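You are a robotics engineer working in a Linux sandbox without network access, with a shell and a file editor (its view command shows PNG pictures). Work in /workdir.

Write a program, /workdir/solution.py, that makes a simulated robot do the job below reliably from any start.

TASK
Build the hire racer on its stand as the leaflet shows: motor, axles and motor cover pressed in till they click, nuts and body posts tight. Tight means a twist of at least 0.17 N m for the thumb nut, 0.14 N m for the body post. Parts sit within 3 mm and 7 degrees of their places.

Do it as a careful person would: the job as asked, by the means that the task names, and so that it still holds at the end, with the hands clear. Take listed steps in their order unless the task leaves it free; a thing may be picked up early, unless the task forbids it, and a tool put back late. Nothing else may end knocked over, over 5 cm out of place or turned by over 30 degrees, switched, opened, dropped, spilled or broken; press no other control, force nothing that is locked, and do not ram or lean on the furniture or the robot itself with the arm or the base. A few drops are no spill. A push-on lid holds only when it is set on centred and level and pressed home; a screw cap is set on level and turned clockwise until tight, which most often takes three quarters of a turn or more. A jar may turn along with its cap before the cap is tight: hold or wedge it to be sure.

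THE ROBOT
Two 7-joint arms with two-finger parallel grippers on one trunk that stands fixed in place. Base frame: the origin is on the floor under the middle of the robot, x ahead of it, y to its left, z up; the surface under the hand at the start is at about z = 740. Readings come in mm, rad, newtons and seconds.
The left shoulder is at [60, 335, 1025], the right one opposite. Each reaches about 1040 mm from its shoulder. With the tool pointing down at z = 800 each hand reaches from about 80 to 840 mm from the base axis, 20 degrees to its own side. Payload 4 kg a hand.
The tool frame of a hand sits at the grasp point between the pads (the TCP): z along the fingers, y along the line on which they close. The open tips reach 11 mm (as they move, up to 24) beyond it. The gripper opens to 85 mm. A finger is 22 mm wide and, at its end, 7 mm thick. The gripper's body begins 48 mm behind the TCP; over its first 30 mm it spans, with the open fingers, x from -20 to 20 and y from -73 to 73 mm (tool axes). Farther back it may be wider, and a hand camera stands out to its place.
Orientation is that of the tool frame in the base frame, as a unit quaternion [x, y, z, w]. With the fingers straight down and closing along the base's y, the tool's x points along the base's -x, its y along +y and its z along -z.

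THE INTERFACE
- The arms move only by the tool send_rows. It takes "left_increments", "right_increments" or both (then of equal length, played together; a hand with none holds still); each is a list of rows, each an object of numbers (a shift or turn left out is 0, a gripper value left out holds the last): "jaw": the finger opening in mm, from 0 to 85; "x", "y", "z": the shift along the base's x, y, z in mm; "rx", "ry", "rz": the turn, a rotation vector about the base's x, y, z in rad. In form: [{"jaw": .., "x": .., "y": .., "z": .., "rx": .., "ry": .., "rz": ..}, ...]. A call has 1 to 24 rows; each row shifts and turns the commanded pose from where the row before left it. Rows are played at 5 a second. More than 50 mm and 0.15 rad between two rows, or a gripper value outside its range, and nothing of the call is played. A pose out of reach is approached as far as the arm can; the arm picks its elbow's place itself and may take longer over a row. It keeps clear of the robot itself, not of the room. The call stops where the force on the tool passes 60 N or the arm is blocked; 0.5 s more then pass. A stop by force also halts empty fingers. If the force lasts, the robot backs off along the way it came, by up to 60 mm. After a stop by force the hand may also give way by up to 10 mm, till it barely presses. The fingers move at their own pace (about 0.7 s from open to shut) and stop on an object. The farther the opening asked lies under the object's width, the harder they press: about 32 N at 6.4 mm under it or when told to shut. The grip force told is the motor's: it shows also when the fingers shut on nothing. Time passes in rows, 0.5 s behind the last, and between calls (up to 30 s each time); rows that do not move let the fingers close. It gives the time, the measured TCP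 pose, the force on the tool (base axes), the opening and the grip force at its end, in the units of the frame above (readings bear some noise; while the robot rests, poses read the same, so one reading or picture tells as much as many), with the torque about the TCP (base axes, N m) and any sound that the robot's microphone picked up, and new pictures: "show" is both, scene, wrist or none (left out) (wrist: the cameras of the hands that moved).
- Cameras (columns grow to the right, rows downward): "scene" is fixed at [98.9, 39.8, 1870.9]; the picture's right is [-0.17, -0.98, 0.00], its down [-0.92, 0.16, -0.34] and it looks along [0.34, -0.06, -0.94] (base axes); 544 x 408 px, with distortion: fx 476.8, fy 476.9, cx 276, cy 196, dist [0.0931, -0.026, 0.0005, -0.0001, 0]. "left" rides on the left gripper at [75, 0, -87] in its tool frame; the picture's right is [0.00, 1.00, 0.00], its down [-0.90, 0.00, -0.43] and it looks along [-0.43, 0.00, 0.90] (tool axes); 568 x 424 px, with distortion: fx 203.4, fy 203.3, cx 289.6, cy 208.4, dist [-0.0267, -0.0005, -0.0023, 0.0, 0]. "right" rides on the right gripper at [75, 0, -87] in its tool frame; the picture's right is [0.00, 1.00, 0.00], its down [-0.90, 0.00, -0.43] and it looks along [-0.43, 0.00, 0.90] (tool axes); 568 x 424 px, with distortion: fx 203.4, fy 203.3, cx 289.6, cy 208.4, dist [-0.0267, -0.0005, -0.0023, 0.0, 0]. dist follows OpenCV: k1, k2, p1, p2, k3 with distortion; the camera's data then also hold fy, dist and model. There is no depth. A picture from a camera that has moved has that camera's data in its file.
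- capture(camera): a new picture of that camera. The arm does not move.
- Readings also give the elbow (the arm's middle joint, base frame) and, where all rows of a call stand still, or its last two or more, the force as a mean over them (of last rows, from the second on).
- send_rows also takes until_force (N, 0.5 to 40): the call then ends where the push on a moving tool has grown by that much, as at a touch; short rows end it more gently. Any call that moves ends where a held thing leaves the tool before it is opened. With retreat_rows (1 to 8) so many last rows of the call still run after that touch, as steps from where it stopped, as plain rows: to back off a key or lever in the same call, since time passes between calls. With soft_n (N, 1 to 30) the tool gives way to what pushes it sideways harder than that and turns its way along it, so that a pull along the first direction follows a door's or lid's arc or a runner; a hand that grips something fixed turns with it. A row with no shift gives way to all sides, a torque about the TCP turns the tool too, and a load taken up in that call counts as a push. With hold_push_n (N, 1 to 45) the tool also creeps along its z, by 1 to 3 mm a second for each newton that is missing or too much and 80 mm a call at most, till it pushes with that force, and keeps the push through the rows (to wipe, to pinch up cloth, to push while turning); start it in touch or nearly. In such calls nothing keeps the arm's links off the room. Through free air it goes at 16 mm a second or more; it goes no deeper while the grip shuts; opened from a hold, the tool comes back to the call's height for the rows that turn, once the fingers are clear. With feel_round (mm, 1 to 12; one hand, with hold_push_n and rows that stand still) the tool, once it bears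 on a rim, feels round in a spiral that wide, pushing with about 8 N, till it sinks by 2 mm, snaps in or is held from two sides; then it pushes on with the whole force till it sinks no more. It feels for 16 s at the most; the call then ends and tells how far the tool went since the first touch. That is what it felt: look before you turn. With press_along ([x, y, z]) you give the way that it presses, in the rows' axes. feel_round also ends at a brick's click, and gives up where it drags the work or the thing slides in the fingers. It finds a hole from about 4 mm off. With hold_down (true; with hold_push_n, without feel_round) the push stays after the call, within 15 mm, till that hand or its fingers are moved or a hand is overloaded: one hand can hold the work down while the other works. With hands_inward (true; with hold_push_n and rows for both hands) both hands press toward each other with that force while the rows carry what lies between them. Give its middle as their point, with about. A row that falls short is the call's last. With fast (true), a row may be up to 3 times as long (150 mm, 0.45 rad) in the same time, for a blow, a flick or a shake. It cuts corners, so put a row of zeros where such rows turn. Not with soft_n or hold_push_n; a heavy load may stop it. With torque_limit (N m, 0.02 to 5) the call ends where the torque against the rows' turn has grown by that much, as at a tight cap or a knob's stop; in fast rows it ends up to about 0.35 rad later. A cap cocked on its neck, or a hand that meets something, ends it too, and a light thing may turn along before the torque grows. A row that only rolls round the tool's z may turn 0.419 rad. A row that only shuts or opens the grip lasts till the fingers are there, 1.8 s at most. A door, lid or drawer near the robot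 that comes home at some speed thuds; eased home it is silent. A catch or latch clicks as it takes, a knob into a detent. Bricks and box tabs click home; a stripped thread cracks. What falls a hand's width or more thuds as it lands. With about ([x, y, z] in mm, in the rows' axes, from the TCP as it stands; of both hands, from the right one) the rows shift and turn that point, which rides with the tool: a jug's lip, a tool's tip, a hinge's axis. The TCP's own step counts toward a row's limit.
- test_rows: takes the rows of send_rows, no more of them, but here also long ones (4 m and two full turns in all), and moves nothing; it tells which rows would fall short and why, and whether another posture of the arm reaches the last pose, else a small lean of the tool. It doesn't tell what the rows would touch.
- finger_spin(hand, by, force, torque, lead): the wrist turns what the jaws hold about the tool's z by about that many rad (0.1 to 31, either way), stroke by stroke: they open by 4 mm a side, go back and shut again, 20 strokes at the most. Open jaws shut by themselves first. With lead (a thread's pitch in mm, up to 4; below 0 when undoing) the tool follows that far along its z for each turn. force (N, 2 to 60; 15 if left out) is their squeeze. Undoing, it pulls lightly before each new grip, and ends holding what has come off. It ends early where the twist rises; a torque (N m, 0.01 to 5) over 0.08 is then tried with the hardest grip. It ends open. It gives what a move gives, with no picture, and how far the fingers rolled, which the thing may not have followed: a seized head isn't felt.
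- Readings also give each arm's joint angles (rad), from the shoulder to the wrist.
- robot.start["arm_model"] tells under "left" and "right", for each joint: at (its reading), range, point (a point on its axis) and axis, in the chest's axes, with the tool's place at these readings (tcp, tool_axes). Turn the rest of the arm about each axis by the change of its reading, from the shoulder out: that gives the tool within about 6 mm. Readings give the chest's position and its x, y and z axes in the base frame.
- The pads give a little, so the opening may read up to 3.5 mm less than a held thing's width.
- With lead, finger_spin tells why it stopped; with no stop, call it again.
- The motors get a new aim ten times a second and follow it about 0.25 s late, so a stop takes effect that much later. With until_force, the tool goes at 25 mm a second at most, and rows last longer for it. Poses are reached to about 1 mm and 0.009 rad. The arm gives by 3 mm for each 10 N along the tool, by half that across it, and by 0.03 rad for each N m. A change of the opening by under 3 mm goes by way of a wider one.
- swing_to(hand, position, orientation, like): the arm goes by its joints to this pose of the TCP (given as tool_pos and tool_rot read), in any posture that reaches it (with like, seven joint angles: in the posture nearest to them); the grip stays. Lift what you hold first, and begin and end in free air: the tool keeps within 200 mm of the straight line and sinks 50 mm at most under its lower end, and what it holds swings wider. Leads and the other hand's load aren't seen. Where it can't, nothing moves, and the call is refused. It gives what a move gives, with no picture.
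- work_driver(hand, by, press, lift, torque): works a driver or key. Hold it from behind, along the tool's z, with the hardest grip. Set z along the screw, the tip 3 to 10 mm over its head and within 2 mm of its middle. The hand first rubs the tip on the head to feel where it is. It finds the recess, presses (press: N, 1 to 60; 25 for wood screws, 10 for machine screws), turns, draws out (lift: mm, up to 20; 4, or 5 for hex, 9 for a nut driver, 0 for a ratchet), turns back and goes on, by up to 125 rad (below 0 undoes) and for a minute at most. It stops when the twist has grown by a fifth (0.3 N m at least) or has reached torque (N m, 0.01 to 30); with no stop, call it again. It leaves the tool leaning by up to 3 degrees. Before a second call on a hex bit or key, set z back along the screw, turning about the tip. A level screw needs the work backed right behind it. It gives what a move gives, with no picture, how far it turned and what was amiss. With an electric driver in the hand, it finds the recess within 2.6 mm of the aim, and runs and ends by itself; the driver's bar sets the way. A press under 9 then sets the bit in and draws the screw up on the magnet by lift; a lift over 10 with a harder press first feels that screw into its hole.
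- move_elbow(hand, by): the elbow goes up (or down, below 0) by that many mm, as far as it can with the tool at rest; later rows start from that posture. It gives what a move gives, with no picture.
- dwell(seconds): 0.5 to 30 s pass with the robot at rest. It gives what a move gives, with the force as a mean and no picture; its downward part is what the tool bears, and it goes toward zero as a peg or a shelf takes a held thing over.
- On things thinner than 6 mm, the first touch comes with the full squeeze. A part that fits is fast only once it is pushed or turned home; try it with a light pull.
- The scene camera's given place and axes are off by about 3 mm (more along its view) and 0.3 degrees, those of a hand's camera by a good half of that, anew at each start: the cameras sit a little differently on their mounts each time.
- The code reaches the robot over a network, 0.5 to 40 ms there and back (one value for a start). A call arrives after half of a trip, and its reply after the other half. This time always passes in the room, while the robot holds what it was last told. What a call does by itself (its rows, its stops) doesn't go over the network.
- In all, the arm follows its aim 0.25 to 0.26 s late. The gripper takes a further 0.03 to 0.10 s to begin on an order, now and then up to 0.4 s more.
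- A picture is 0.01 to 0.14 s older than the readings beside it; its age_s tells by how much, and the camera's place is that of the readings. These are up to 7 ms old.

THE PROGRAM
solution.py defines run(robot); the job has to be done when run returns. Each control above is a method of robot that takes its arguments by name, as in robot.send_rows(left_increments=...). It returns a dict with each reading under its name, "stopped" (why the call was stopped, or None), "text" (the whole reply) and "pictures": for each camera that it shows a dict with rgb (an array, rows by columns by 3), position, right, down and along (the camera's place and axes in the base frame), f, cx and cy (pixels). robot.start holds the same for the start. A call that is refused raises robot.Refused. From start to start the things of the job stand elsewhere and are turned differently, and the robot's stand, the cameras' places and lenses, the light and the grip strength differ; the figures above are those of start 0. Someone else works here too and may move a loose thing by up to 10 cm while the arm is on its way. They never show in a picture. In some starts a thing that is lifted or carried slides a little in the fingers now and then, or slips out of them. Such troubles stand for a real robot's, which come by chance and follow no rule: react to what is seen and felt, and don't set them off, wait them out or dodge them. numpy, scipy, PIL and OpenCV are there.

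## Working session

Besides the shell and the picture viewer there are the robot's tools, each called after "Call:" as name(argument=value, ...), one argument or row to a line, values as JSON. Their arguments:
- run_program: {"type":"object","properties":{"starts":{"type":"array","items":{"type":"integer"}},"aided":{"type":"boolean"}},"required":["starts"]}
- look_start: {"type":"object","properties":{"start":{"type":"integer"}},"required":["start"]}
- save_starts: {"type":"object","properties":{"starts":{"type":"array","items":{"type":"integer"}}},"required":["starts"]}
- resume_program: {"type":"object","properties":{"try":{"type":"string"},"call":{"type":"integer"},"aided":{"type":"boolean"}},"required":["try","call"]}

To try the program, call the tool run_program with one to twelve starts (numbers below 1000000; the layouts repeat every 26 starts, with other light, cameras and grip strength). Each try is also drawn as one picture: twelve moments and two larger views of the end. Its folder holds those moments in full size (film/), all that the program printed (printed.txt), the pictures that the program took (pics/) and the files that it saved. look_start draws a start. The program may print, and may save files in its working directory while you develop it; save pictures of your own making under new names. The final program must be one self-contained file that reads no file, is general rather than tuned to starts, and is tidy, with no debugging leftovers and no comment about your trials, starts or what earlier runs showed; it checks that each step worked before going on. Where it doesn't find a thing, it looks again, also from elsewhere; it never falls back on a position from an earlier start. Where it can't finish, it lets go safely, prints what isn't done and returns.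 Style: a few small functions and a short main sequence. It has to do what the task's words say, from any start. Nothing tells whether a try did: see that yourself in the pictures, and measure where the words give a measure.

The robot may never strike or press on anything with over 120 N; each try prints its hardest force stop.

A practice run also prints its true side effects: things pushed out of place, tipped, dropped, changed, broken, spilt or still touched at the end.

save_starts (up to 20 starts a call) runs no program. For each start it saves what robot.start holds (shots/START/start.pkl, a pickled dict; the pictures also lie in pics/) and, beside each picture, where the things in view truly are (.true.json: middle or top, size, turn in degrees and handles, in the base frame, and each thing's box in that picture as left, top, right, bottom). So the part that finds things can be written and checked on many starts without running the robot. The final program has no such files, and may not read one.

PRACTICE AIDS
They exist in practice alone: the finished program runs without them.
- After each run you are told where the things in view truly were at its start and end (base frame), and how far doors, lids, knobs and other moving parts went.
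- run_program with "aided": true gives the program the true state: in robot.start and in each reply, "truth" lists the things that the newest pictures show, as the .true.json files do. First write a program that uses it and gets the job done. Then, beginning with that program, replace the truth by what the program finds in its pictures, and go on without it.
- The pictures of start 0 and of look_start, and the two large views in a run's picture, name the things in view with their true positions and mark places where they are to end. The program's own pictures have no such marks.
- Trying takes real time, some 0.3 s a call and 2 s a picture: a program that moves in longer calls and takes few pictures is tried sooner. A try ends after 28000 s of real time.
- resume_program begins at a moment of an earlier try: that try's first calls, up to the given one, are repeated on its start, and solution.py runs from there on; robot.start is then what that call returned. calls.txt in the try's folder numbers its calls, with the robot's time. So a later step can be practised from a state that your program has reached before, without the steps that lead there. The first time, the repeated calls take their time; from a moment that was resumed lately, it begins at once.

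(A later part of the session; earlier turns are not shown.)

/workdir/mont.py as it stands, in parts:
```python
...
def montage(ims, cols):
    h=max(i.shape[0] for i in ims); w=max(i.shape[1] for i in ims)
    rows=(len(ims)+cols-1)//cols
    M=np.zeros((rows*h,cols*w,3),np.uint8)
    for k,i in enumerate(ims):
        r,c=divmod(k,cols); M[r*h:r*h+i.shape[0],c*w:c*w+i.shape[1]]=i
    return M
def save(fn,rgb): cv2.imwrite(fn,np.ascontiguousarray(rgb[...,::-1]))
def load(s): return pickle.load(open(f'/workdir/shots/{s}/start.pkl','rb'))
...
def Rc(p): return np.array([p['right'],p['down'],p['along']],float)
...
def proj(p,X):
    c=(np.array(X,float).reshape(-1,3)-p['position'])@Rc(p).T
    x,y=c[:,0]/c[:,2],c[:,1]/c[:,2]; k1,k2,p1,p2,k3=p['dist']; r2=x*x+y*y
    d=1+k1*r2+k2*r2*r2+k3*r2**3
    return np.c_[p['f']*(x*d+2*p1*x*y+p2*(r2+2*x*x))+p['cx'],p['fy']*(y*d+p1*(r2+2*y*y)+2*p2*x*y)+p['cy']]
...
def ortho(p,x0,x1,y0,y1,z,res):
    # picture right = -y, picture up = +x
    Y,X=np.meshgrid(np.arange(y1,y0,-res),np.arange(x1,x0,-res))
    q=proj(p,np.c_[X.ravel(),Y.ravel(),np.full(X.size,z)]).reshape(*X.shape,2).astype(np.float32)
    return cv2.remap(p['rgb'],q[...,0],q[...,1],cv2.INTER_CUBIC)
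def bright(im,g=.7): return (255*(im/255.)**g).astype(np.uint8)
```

```bash
cd /workdir; cat > t.py <<'E'
from mont import *
S=pickle.load(open('runs/006_start0/shots.pkl','rb'))
def crop(p,name,half,out=360):
    t=min([t for t in p['truth'] if t['name']==name],key=lambda t:t['centre'][0]) if any(t['name']==name for t in p['truth']) else None
    if t is None: return np.zeros((out,out,3),np.uint8)
    c=np.array(t['centre']); uv=proj(p,c)[0]; d=np.linalg.norm(c-p['position']); h=half*203/d
    return bright(cv2.resize(cv2.getRectSubPix(p['rgb'],(int(2*h),int(2*h)),tuple(uv.astype(float))),(out,out),interpolation=cv2.INTER_CUBIC))
H={'short battery':70,'steering servo':35,'radio receiver':30,'lap transponder':22,'speed controller':34,'battery brace':80,'foam bumper':80,'front axle':115,'thumb nut':22,'electric motor':50,'rear axle':120,'body post':42,'motor cover':55,'aerial tube':75}
def sheet(names):
    L=[]
    for n in names:
        l=[crop(p,n,H[n]) for p in S if p['tag'][0]==n]; L+=l+[np.zeros((360,360,3),np.uint8)]*(5-len(l))
    return montage(L,5)
save('v/a.png',sheet(['short battery','steering servo','radio receiver','lap transponder']))
save('v/b.png',sheet(['battery brace','thumb nut','electric motor','body post']))
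save('v/c.png',sheet(['front axle','rear axle','foam bumper','motor cover']))
E
python3 t.py
```

```text
(no output)
```

View /workdir/v/a.png

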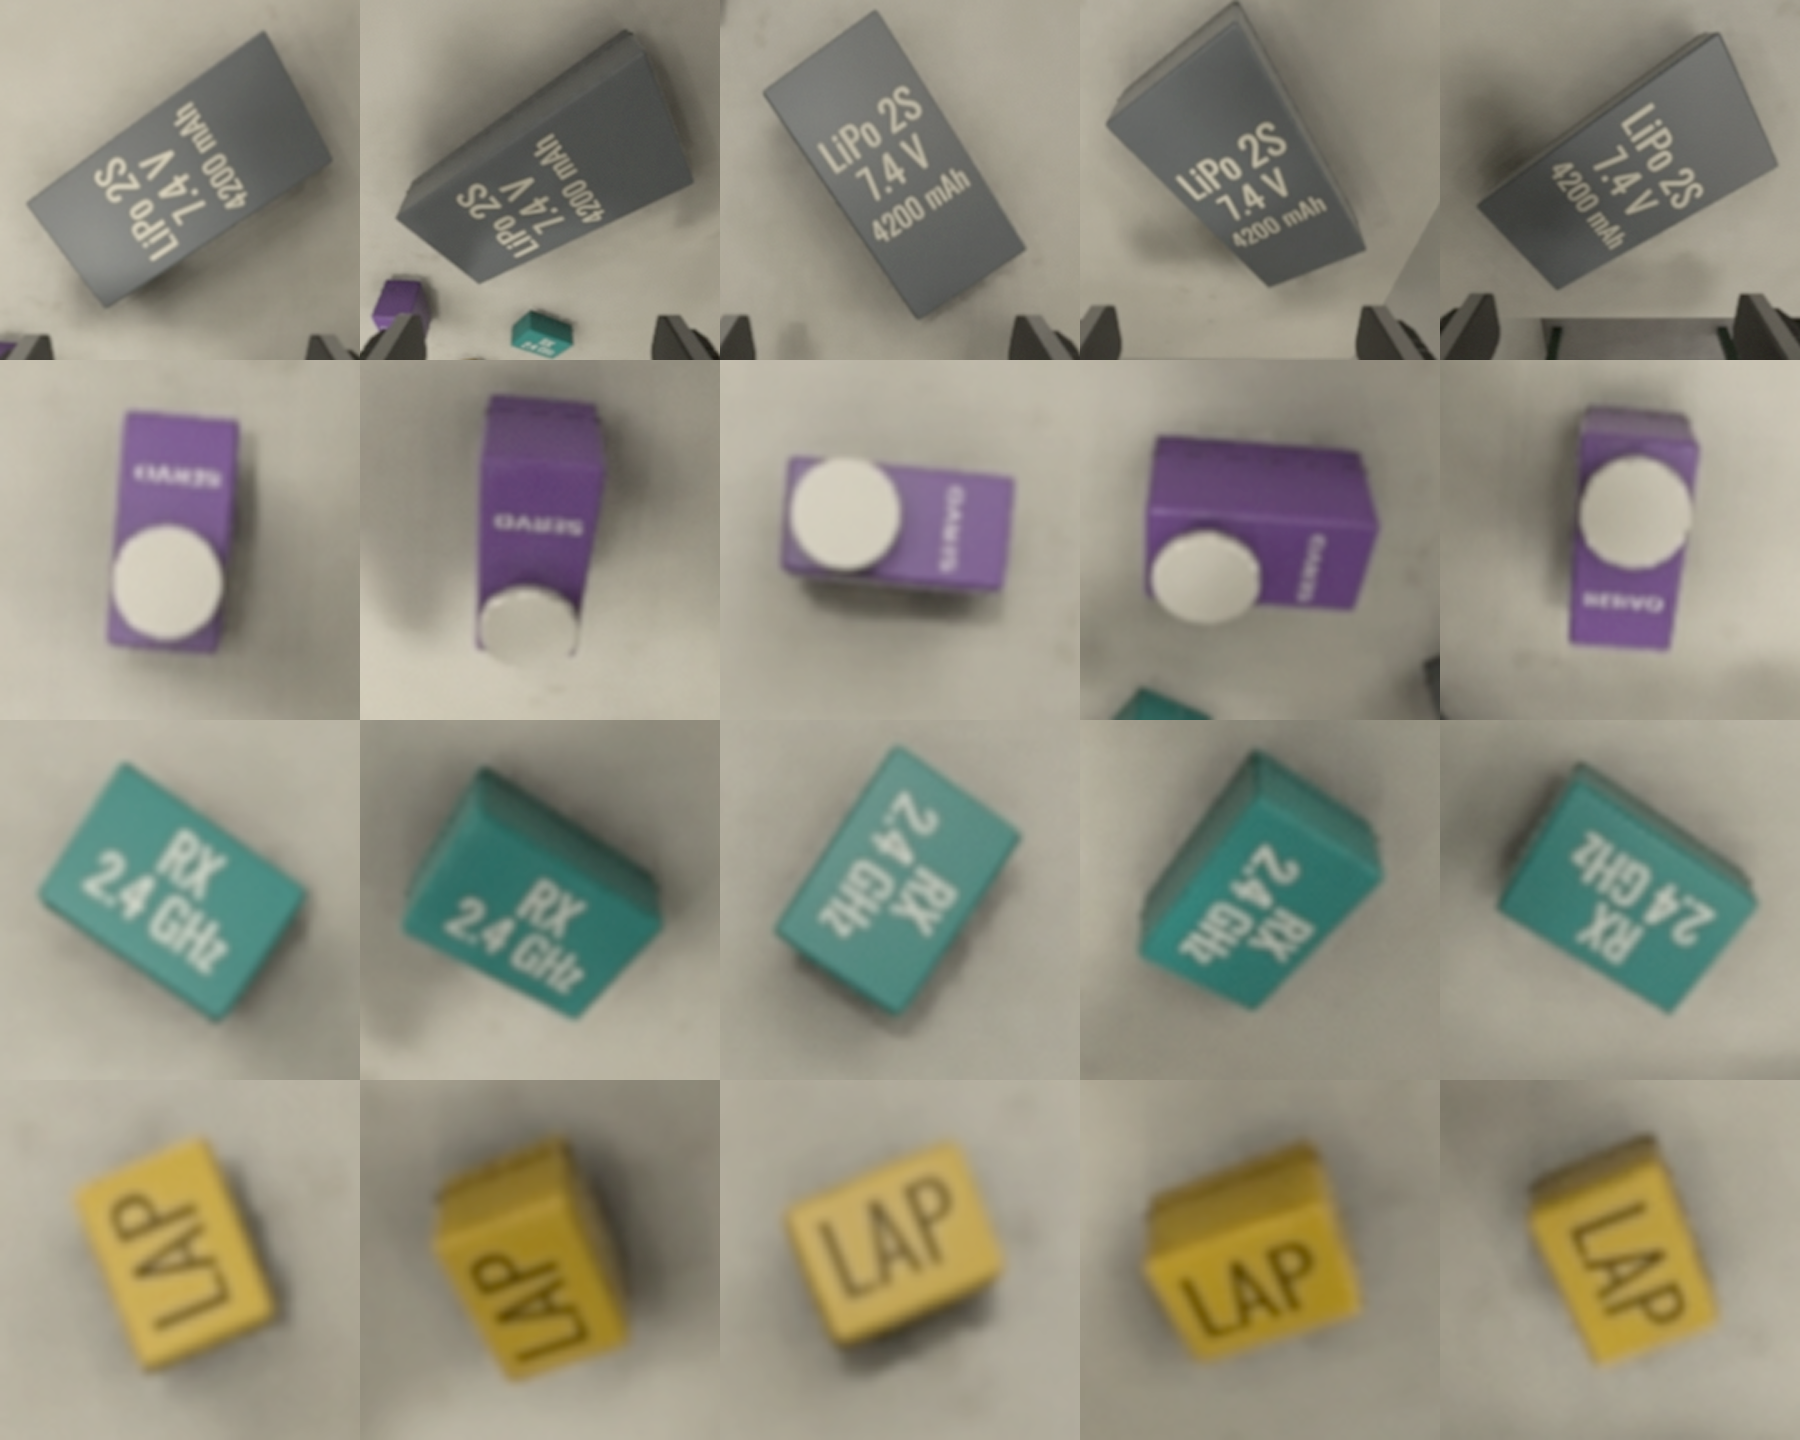

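View /workdir/v/b.png

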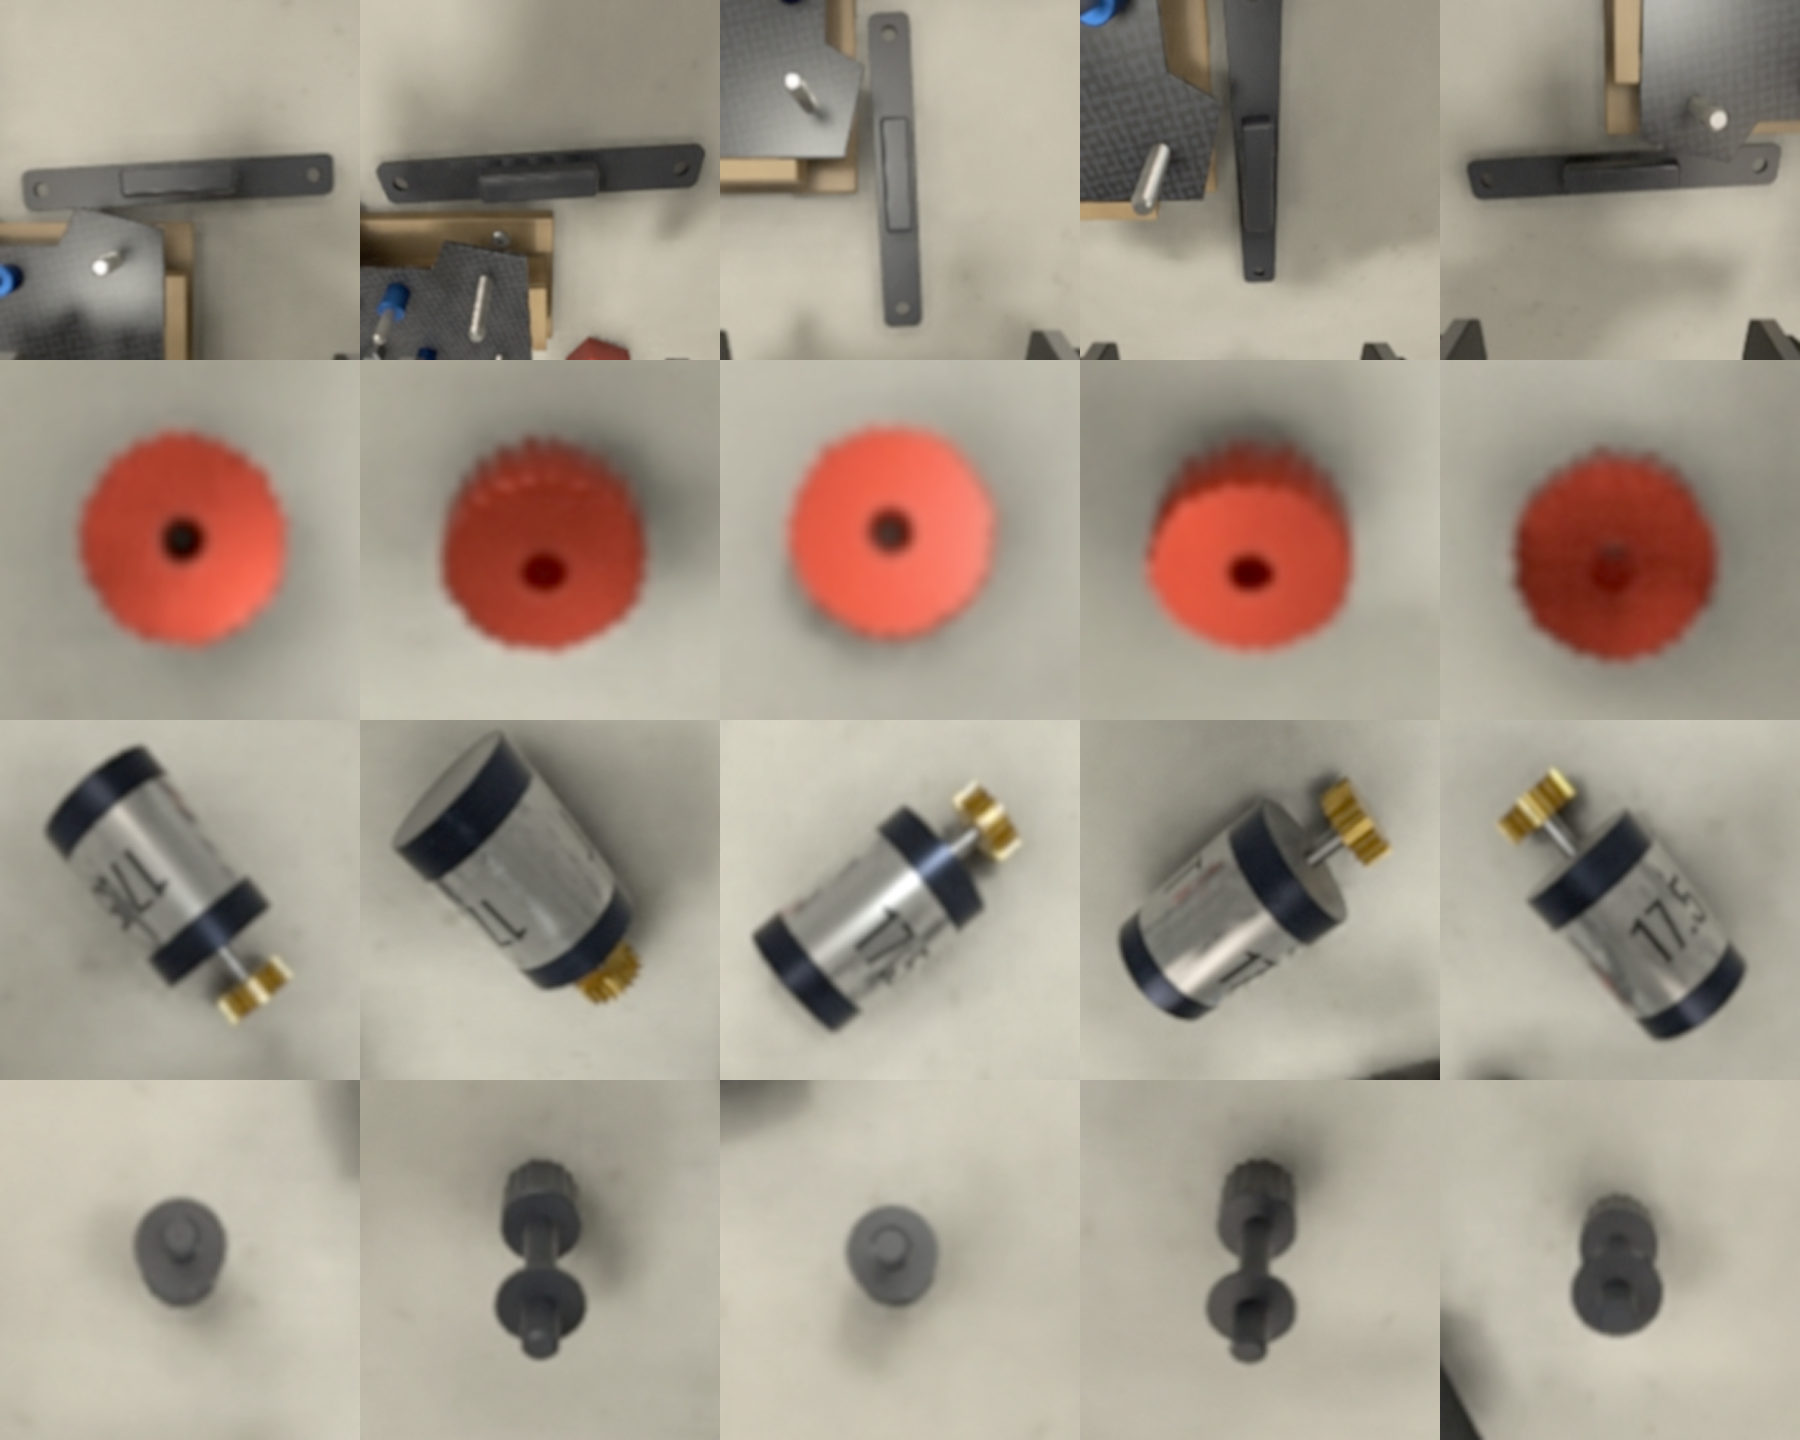

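View /workdir/v/c.png

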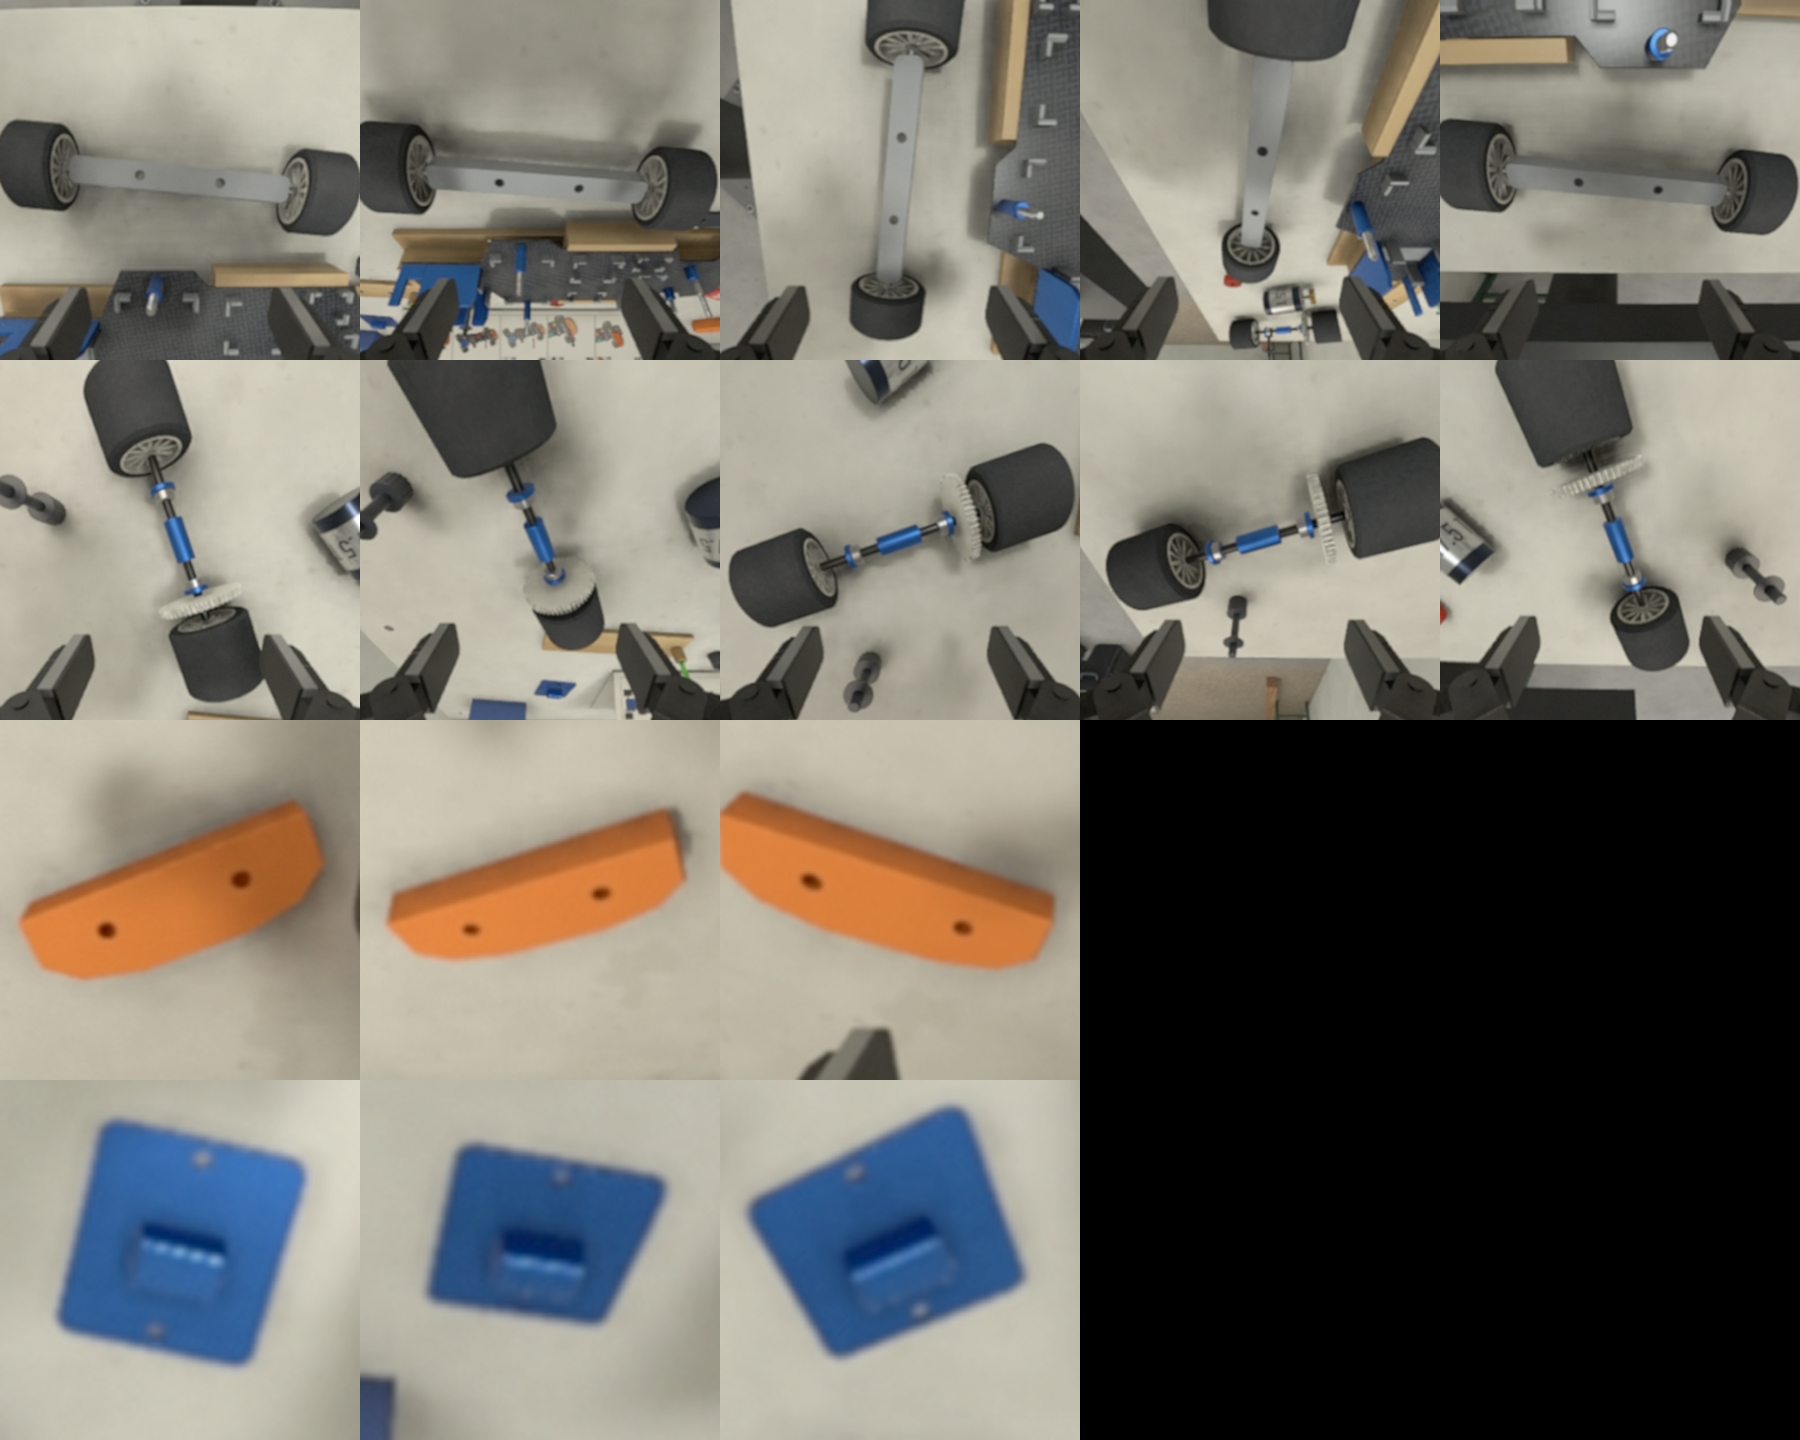

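```bash
cd /workdir
cat >> mont.py <<'E'
CAM=np.array([75,0,-87.]); CR=np.array([[0,1,0],[-.9026,0,-.4305],[-.4305,0,.9026]]).T
def fixed(p,dz=-0.,dc=0.):
    q=dict(p); t,R=p['tool']; q['position']=t+Rc(p).T@CR.T@CAM+dz*np.array(p['along']); q['cx']=p['cx']+dc; q['cy']=p['cy']+dc; return q
E
cat > t.py <<'E'
from mont import *
S0=pickle.load(open('runs/005_start0/shots.pkl','rb'))
for dc in (-.5,0,.5):
  S=[fixed(p,0,dc) for p in S0]
  out=[]
  for z in np.arange(768,782,.5):
    L=[]
    for i in (1,2,3,7,8,11,15,16,19,20):
        g=cv2.cvtColor(ortho(S[i],497,557,-130,-70,z,.4),cv2.COLOR_RGB2GRAY).astype(np.float32); g=cv2.GaussianBlur(g,(0,0),1)-cv2.GaussianBlur(g,(0,0),4); L.append(g.ravel()/np.linalg.norm(g))
    L=np.array(L); C=L@L.T; out.append((round((C.sum()-len(L))/len(L)/(len(L)-1),2),z))
  print(dc,sorted(out)[-4:])
E
python3 t.py
```

```text
-0.5 [(np.float32(0.13), np.float64(774.5)), (np.float32(0.15), np.float64(773.0)), (np.float32(0.15), np.float64(773.5)), (np.float32(0.15), np.float64(774.0))]
0 [(np.float32(0.2), np.float64(774.5)), (np.float32(0.23), np.float64(773.0)), (np.float32(0.25), np.float64(774.0)), (np.float32(0.26), np.float64(773.5))]
0.5 [(np.float32(0.16), np.float64(774.0)), (np.float32(0.21), np.float64(772.5)), (np.float32(0.23), np.float64(773.5)), (np.float32(0.25), np.float64(773.0))]
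```

```bash
cd /workdir; cat >> mont.py <<'E'
def plane(p,O,a,b,a0,a1,b0,b1,res,grid=10):
    """view on the plane O+u*a+v*b; u right, v up; with ticks"""
    U,V=np.meshgrid(np.arange(a0,a1,res),np.arange(b1,b0,-res))
    q=proj(p,np.array(O)+U.reshape(-1,1)*np.array(a)+V.reshape(-1,1)*np.array(b)).reshape(*U.shape,2).astype(np.float32)
    im=bright(cv2.remap(p['rgb'],q[...,0],q[...,1],cv2.INTER_CUBIC))
    return ticks(im,a0,a1,b0,b1,res,grid) if grid else im
def ticks(im,a0,a1,b0,b1,res,grid):
    im=np.ascontiguousarray(im)
    us=np.arange(np.ceil(a0/grid)*grid,a1,grid); vs=np.arange(np.ceil(b0/grid)*grid,b1,grid)
    for u in us:
        x=int(round((u-a0)/res))
        for v in vs: cv2.circle(im,(x,int(round((b1-v)/res))),1,(255,0,255) if u and v else (0,255,0),-1)
        if grid/res>30 or int(u/grid)%2==0: cv2.putText(im,f'{u:.0f}',(x-12,12),0,.4,(255,0,0),1)
    for v in vs: cv2.putText(im,f'{v:.0f}',(0,int((b1-v)/res)+4),0,.4,(255,0,0),1)
    return im
E
cat > t.py <<'E'
from mont import *
S=[fixed(p,0,.25) for p in pickle.load(open('runs/005_start0/shots.pkl','rb'))]
O=[527,-50,773.5]; a=(0,1,0); b=(-1,0,0)
res=.2
def comp(z):
  ims=[]
  for i,(u0,u1) in zip((0,1,2,3,4,5),[(-190,-120),(-120,-60),(-60,0),(0,60),(60,120),(120,180)]):
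    ims.append(plane(S[i],[527,-50,z],a,b,u0,u1,-80,80,res,0))
  return ticks(np.hstack(ims),-190,180,-80,80,res,10)
save('v/a.png',comp(773.5))
E
python3 t.py
```

```text
(no output)
```

View /workdir/v/a.png

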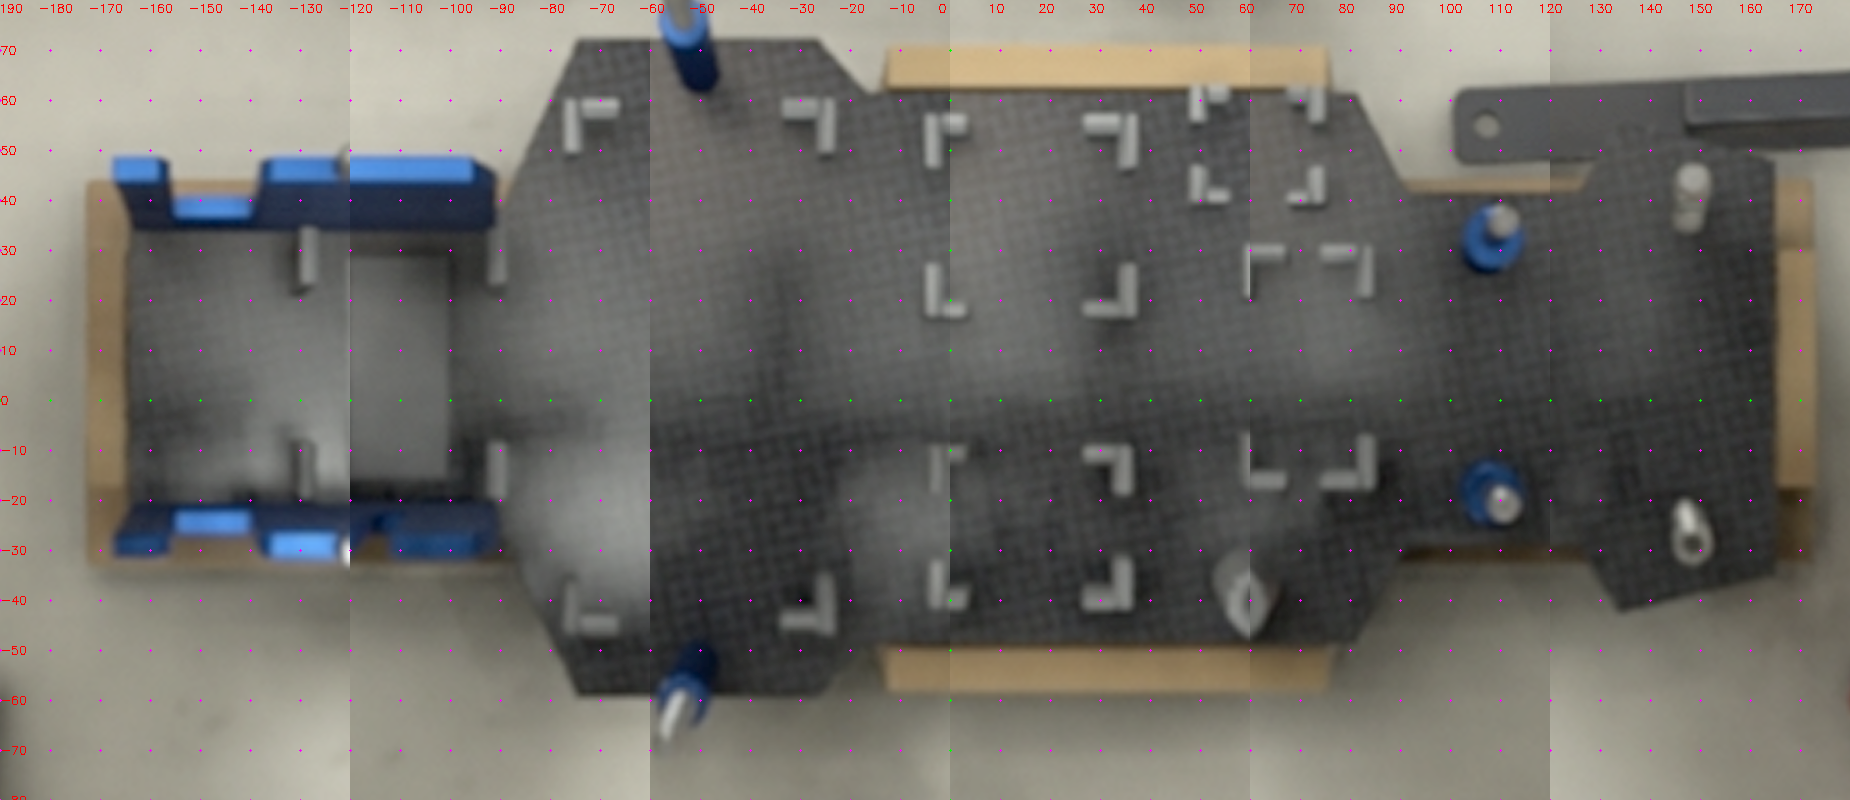

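```bash
cd /workdir; cat > t.py <<'E'
from mont import *
S=[fixed(p,0,.25) for p in pickle.load(open('runs/005_start0/shots.pkl','rb'))]
X=np.array([0,1,0.]);Y=np.array([-1,0,0.]);Z=np.array([0,0,1.]);O=np.array([520.5,-50,740])
L=[plane(S[9],O-27.5*Y,X,Z,-175,-80,25,95,.16),plane(S[17],O-31.5*Y,X,Z,-175,-80,25,95,.16),plane(S[9],O+31.5*Y,X,Z,-175,-80,25,95,.16),
 plane(S[8],O+59*Y,X,Z,-85,10,25,95,.16),plane(S[6],O+25*Y,X,Z,70,165,25,95,.16),plane(S[7],O-44*Y,X,Z,25,120,25,95,.16)]
save('v/a.png',montage(L,3))
E
python3 t.py
```

```text
(no output)
```

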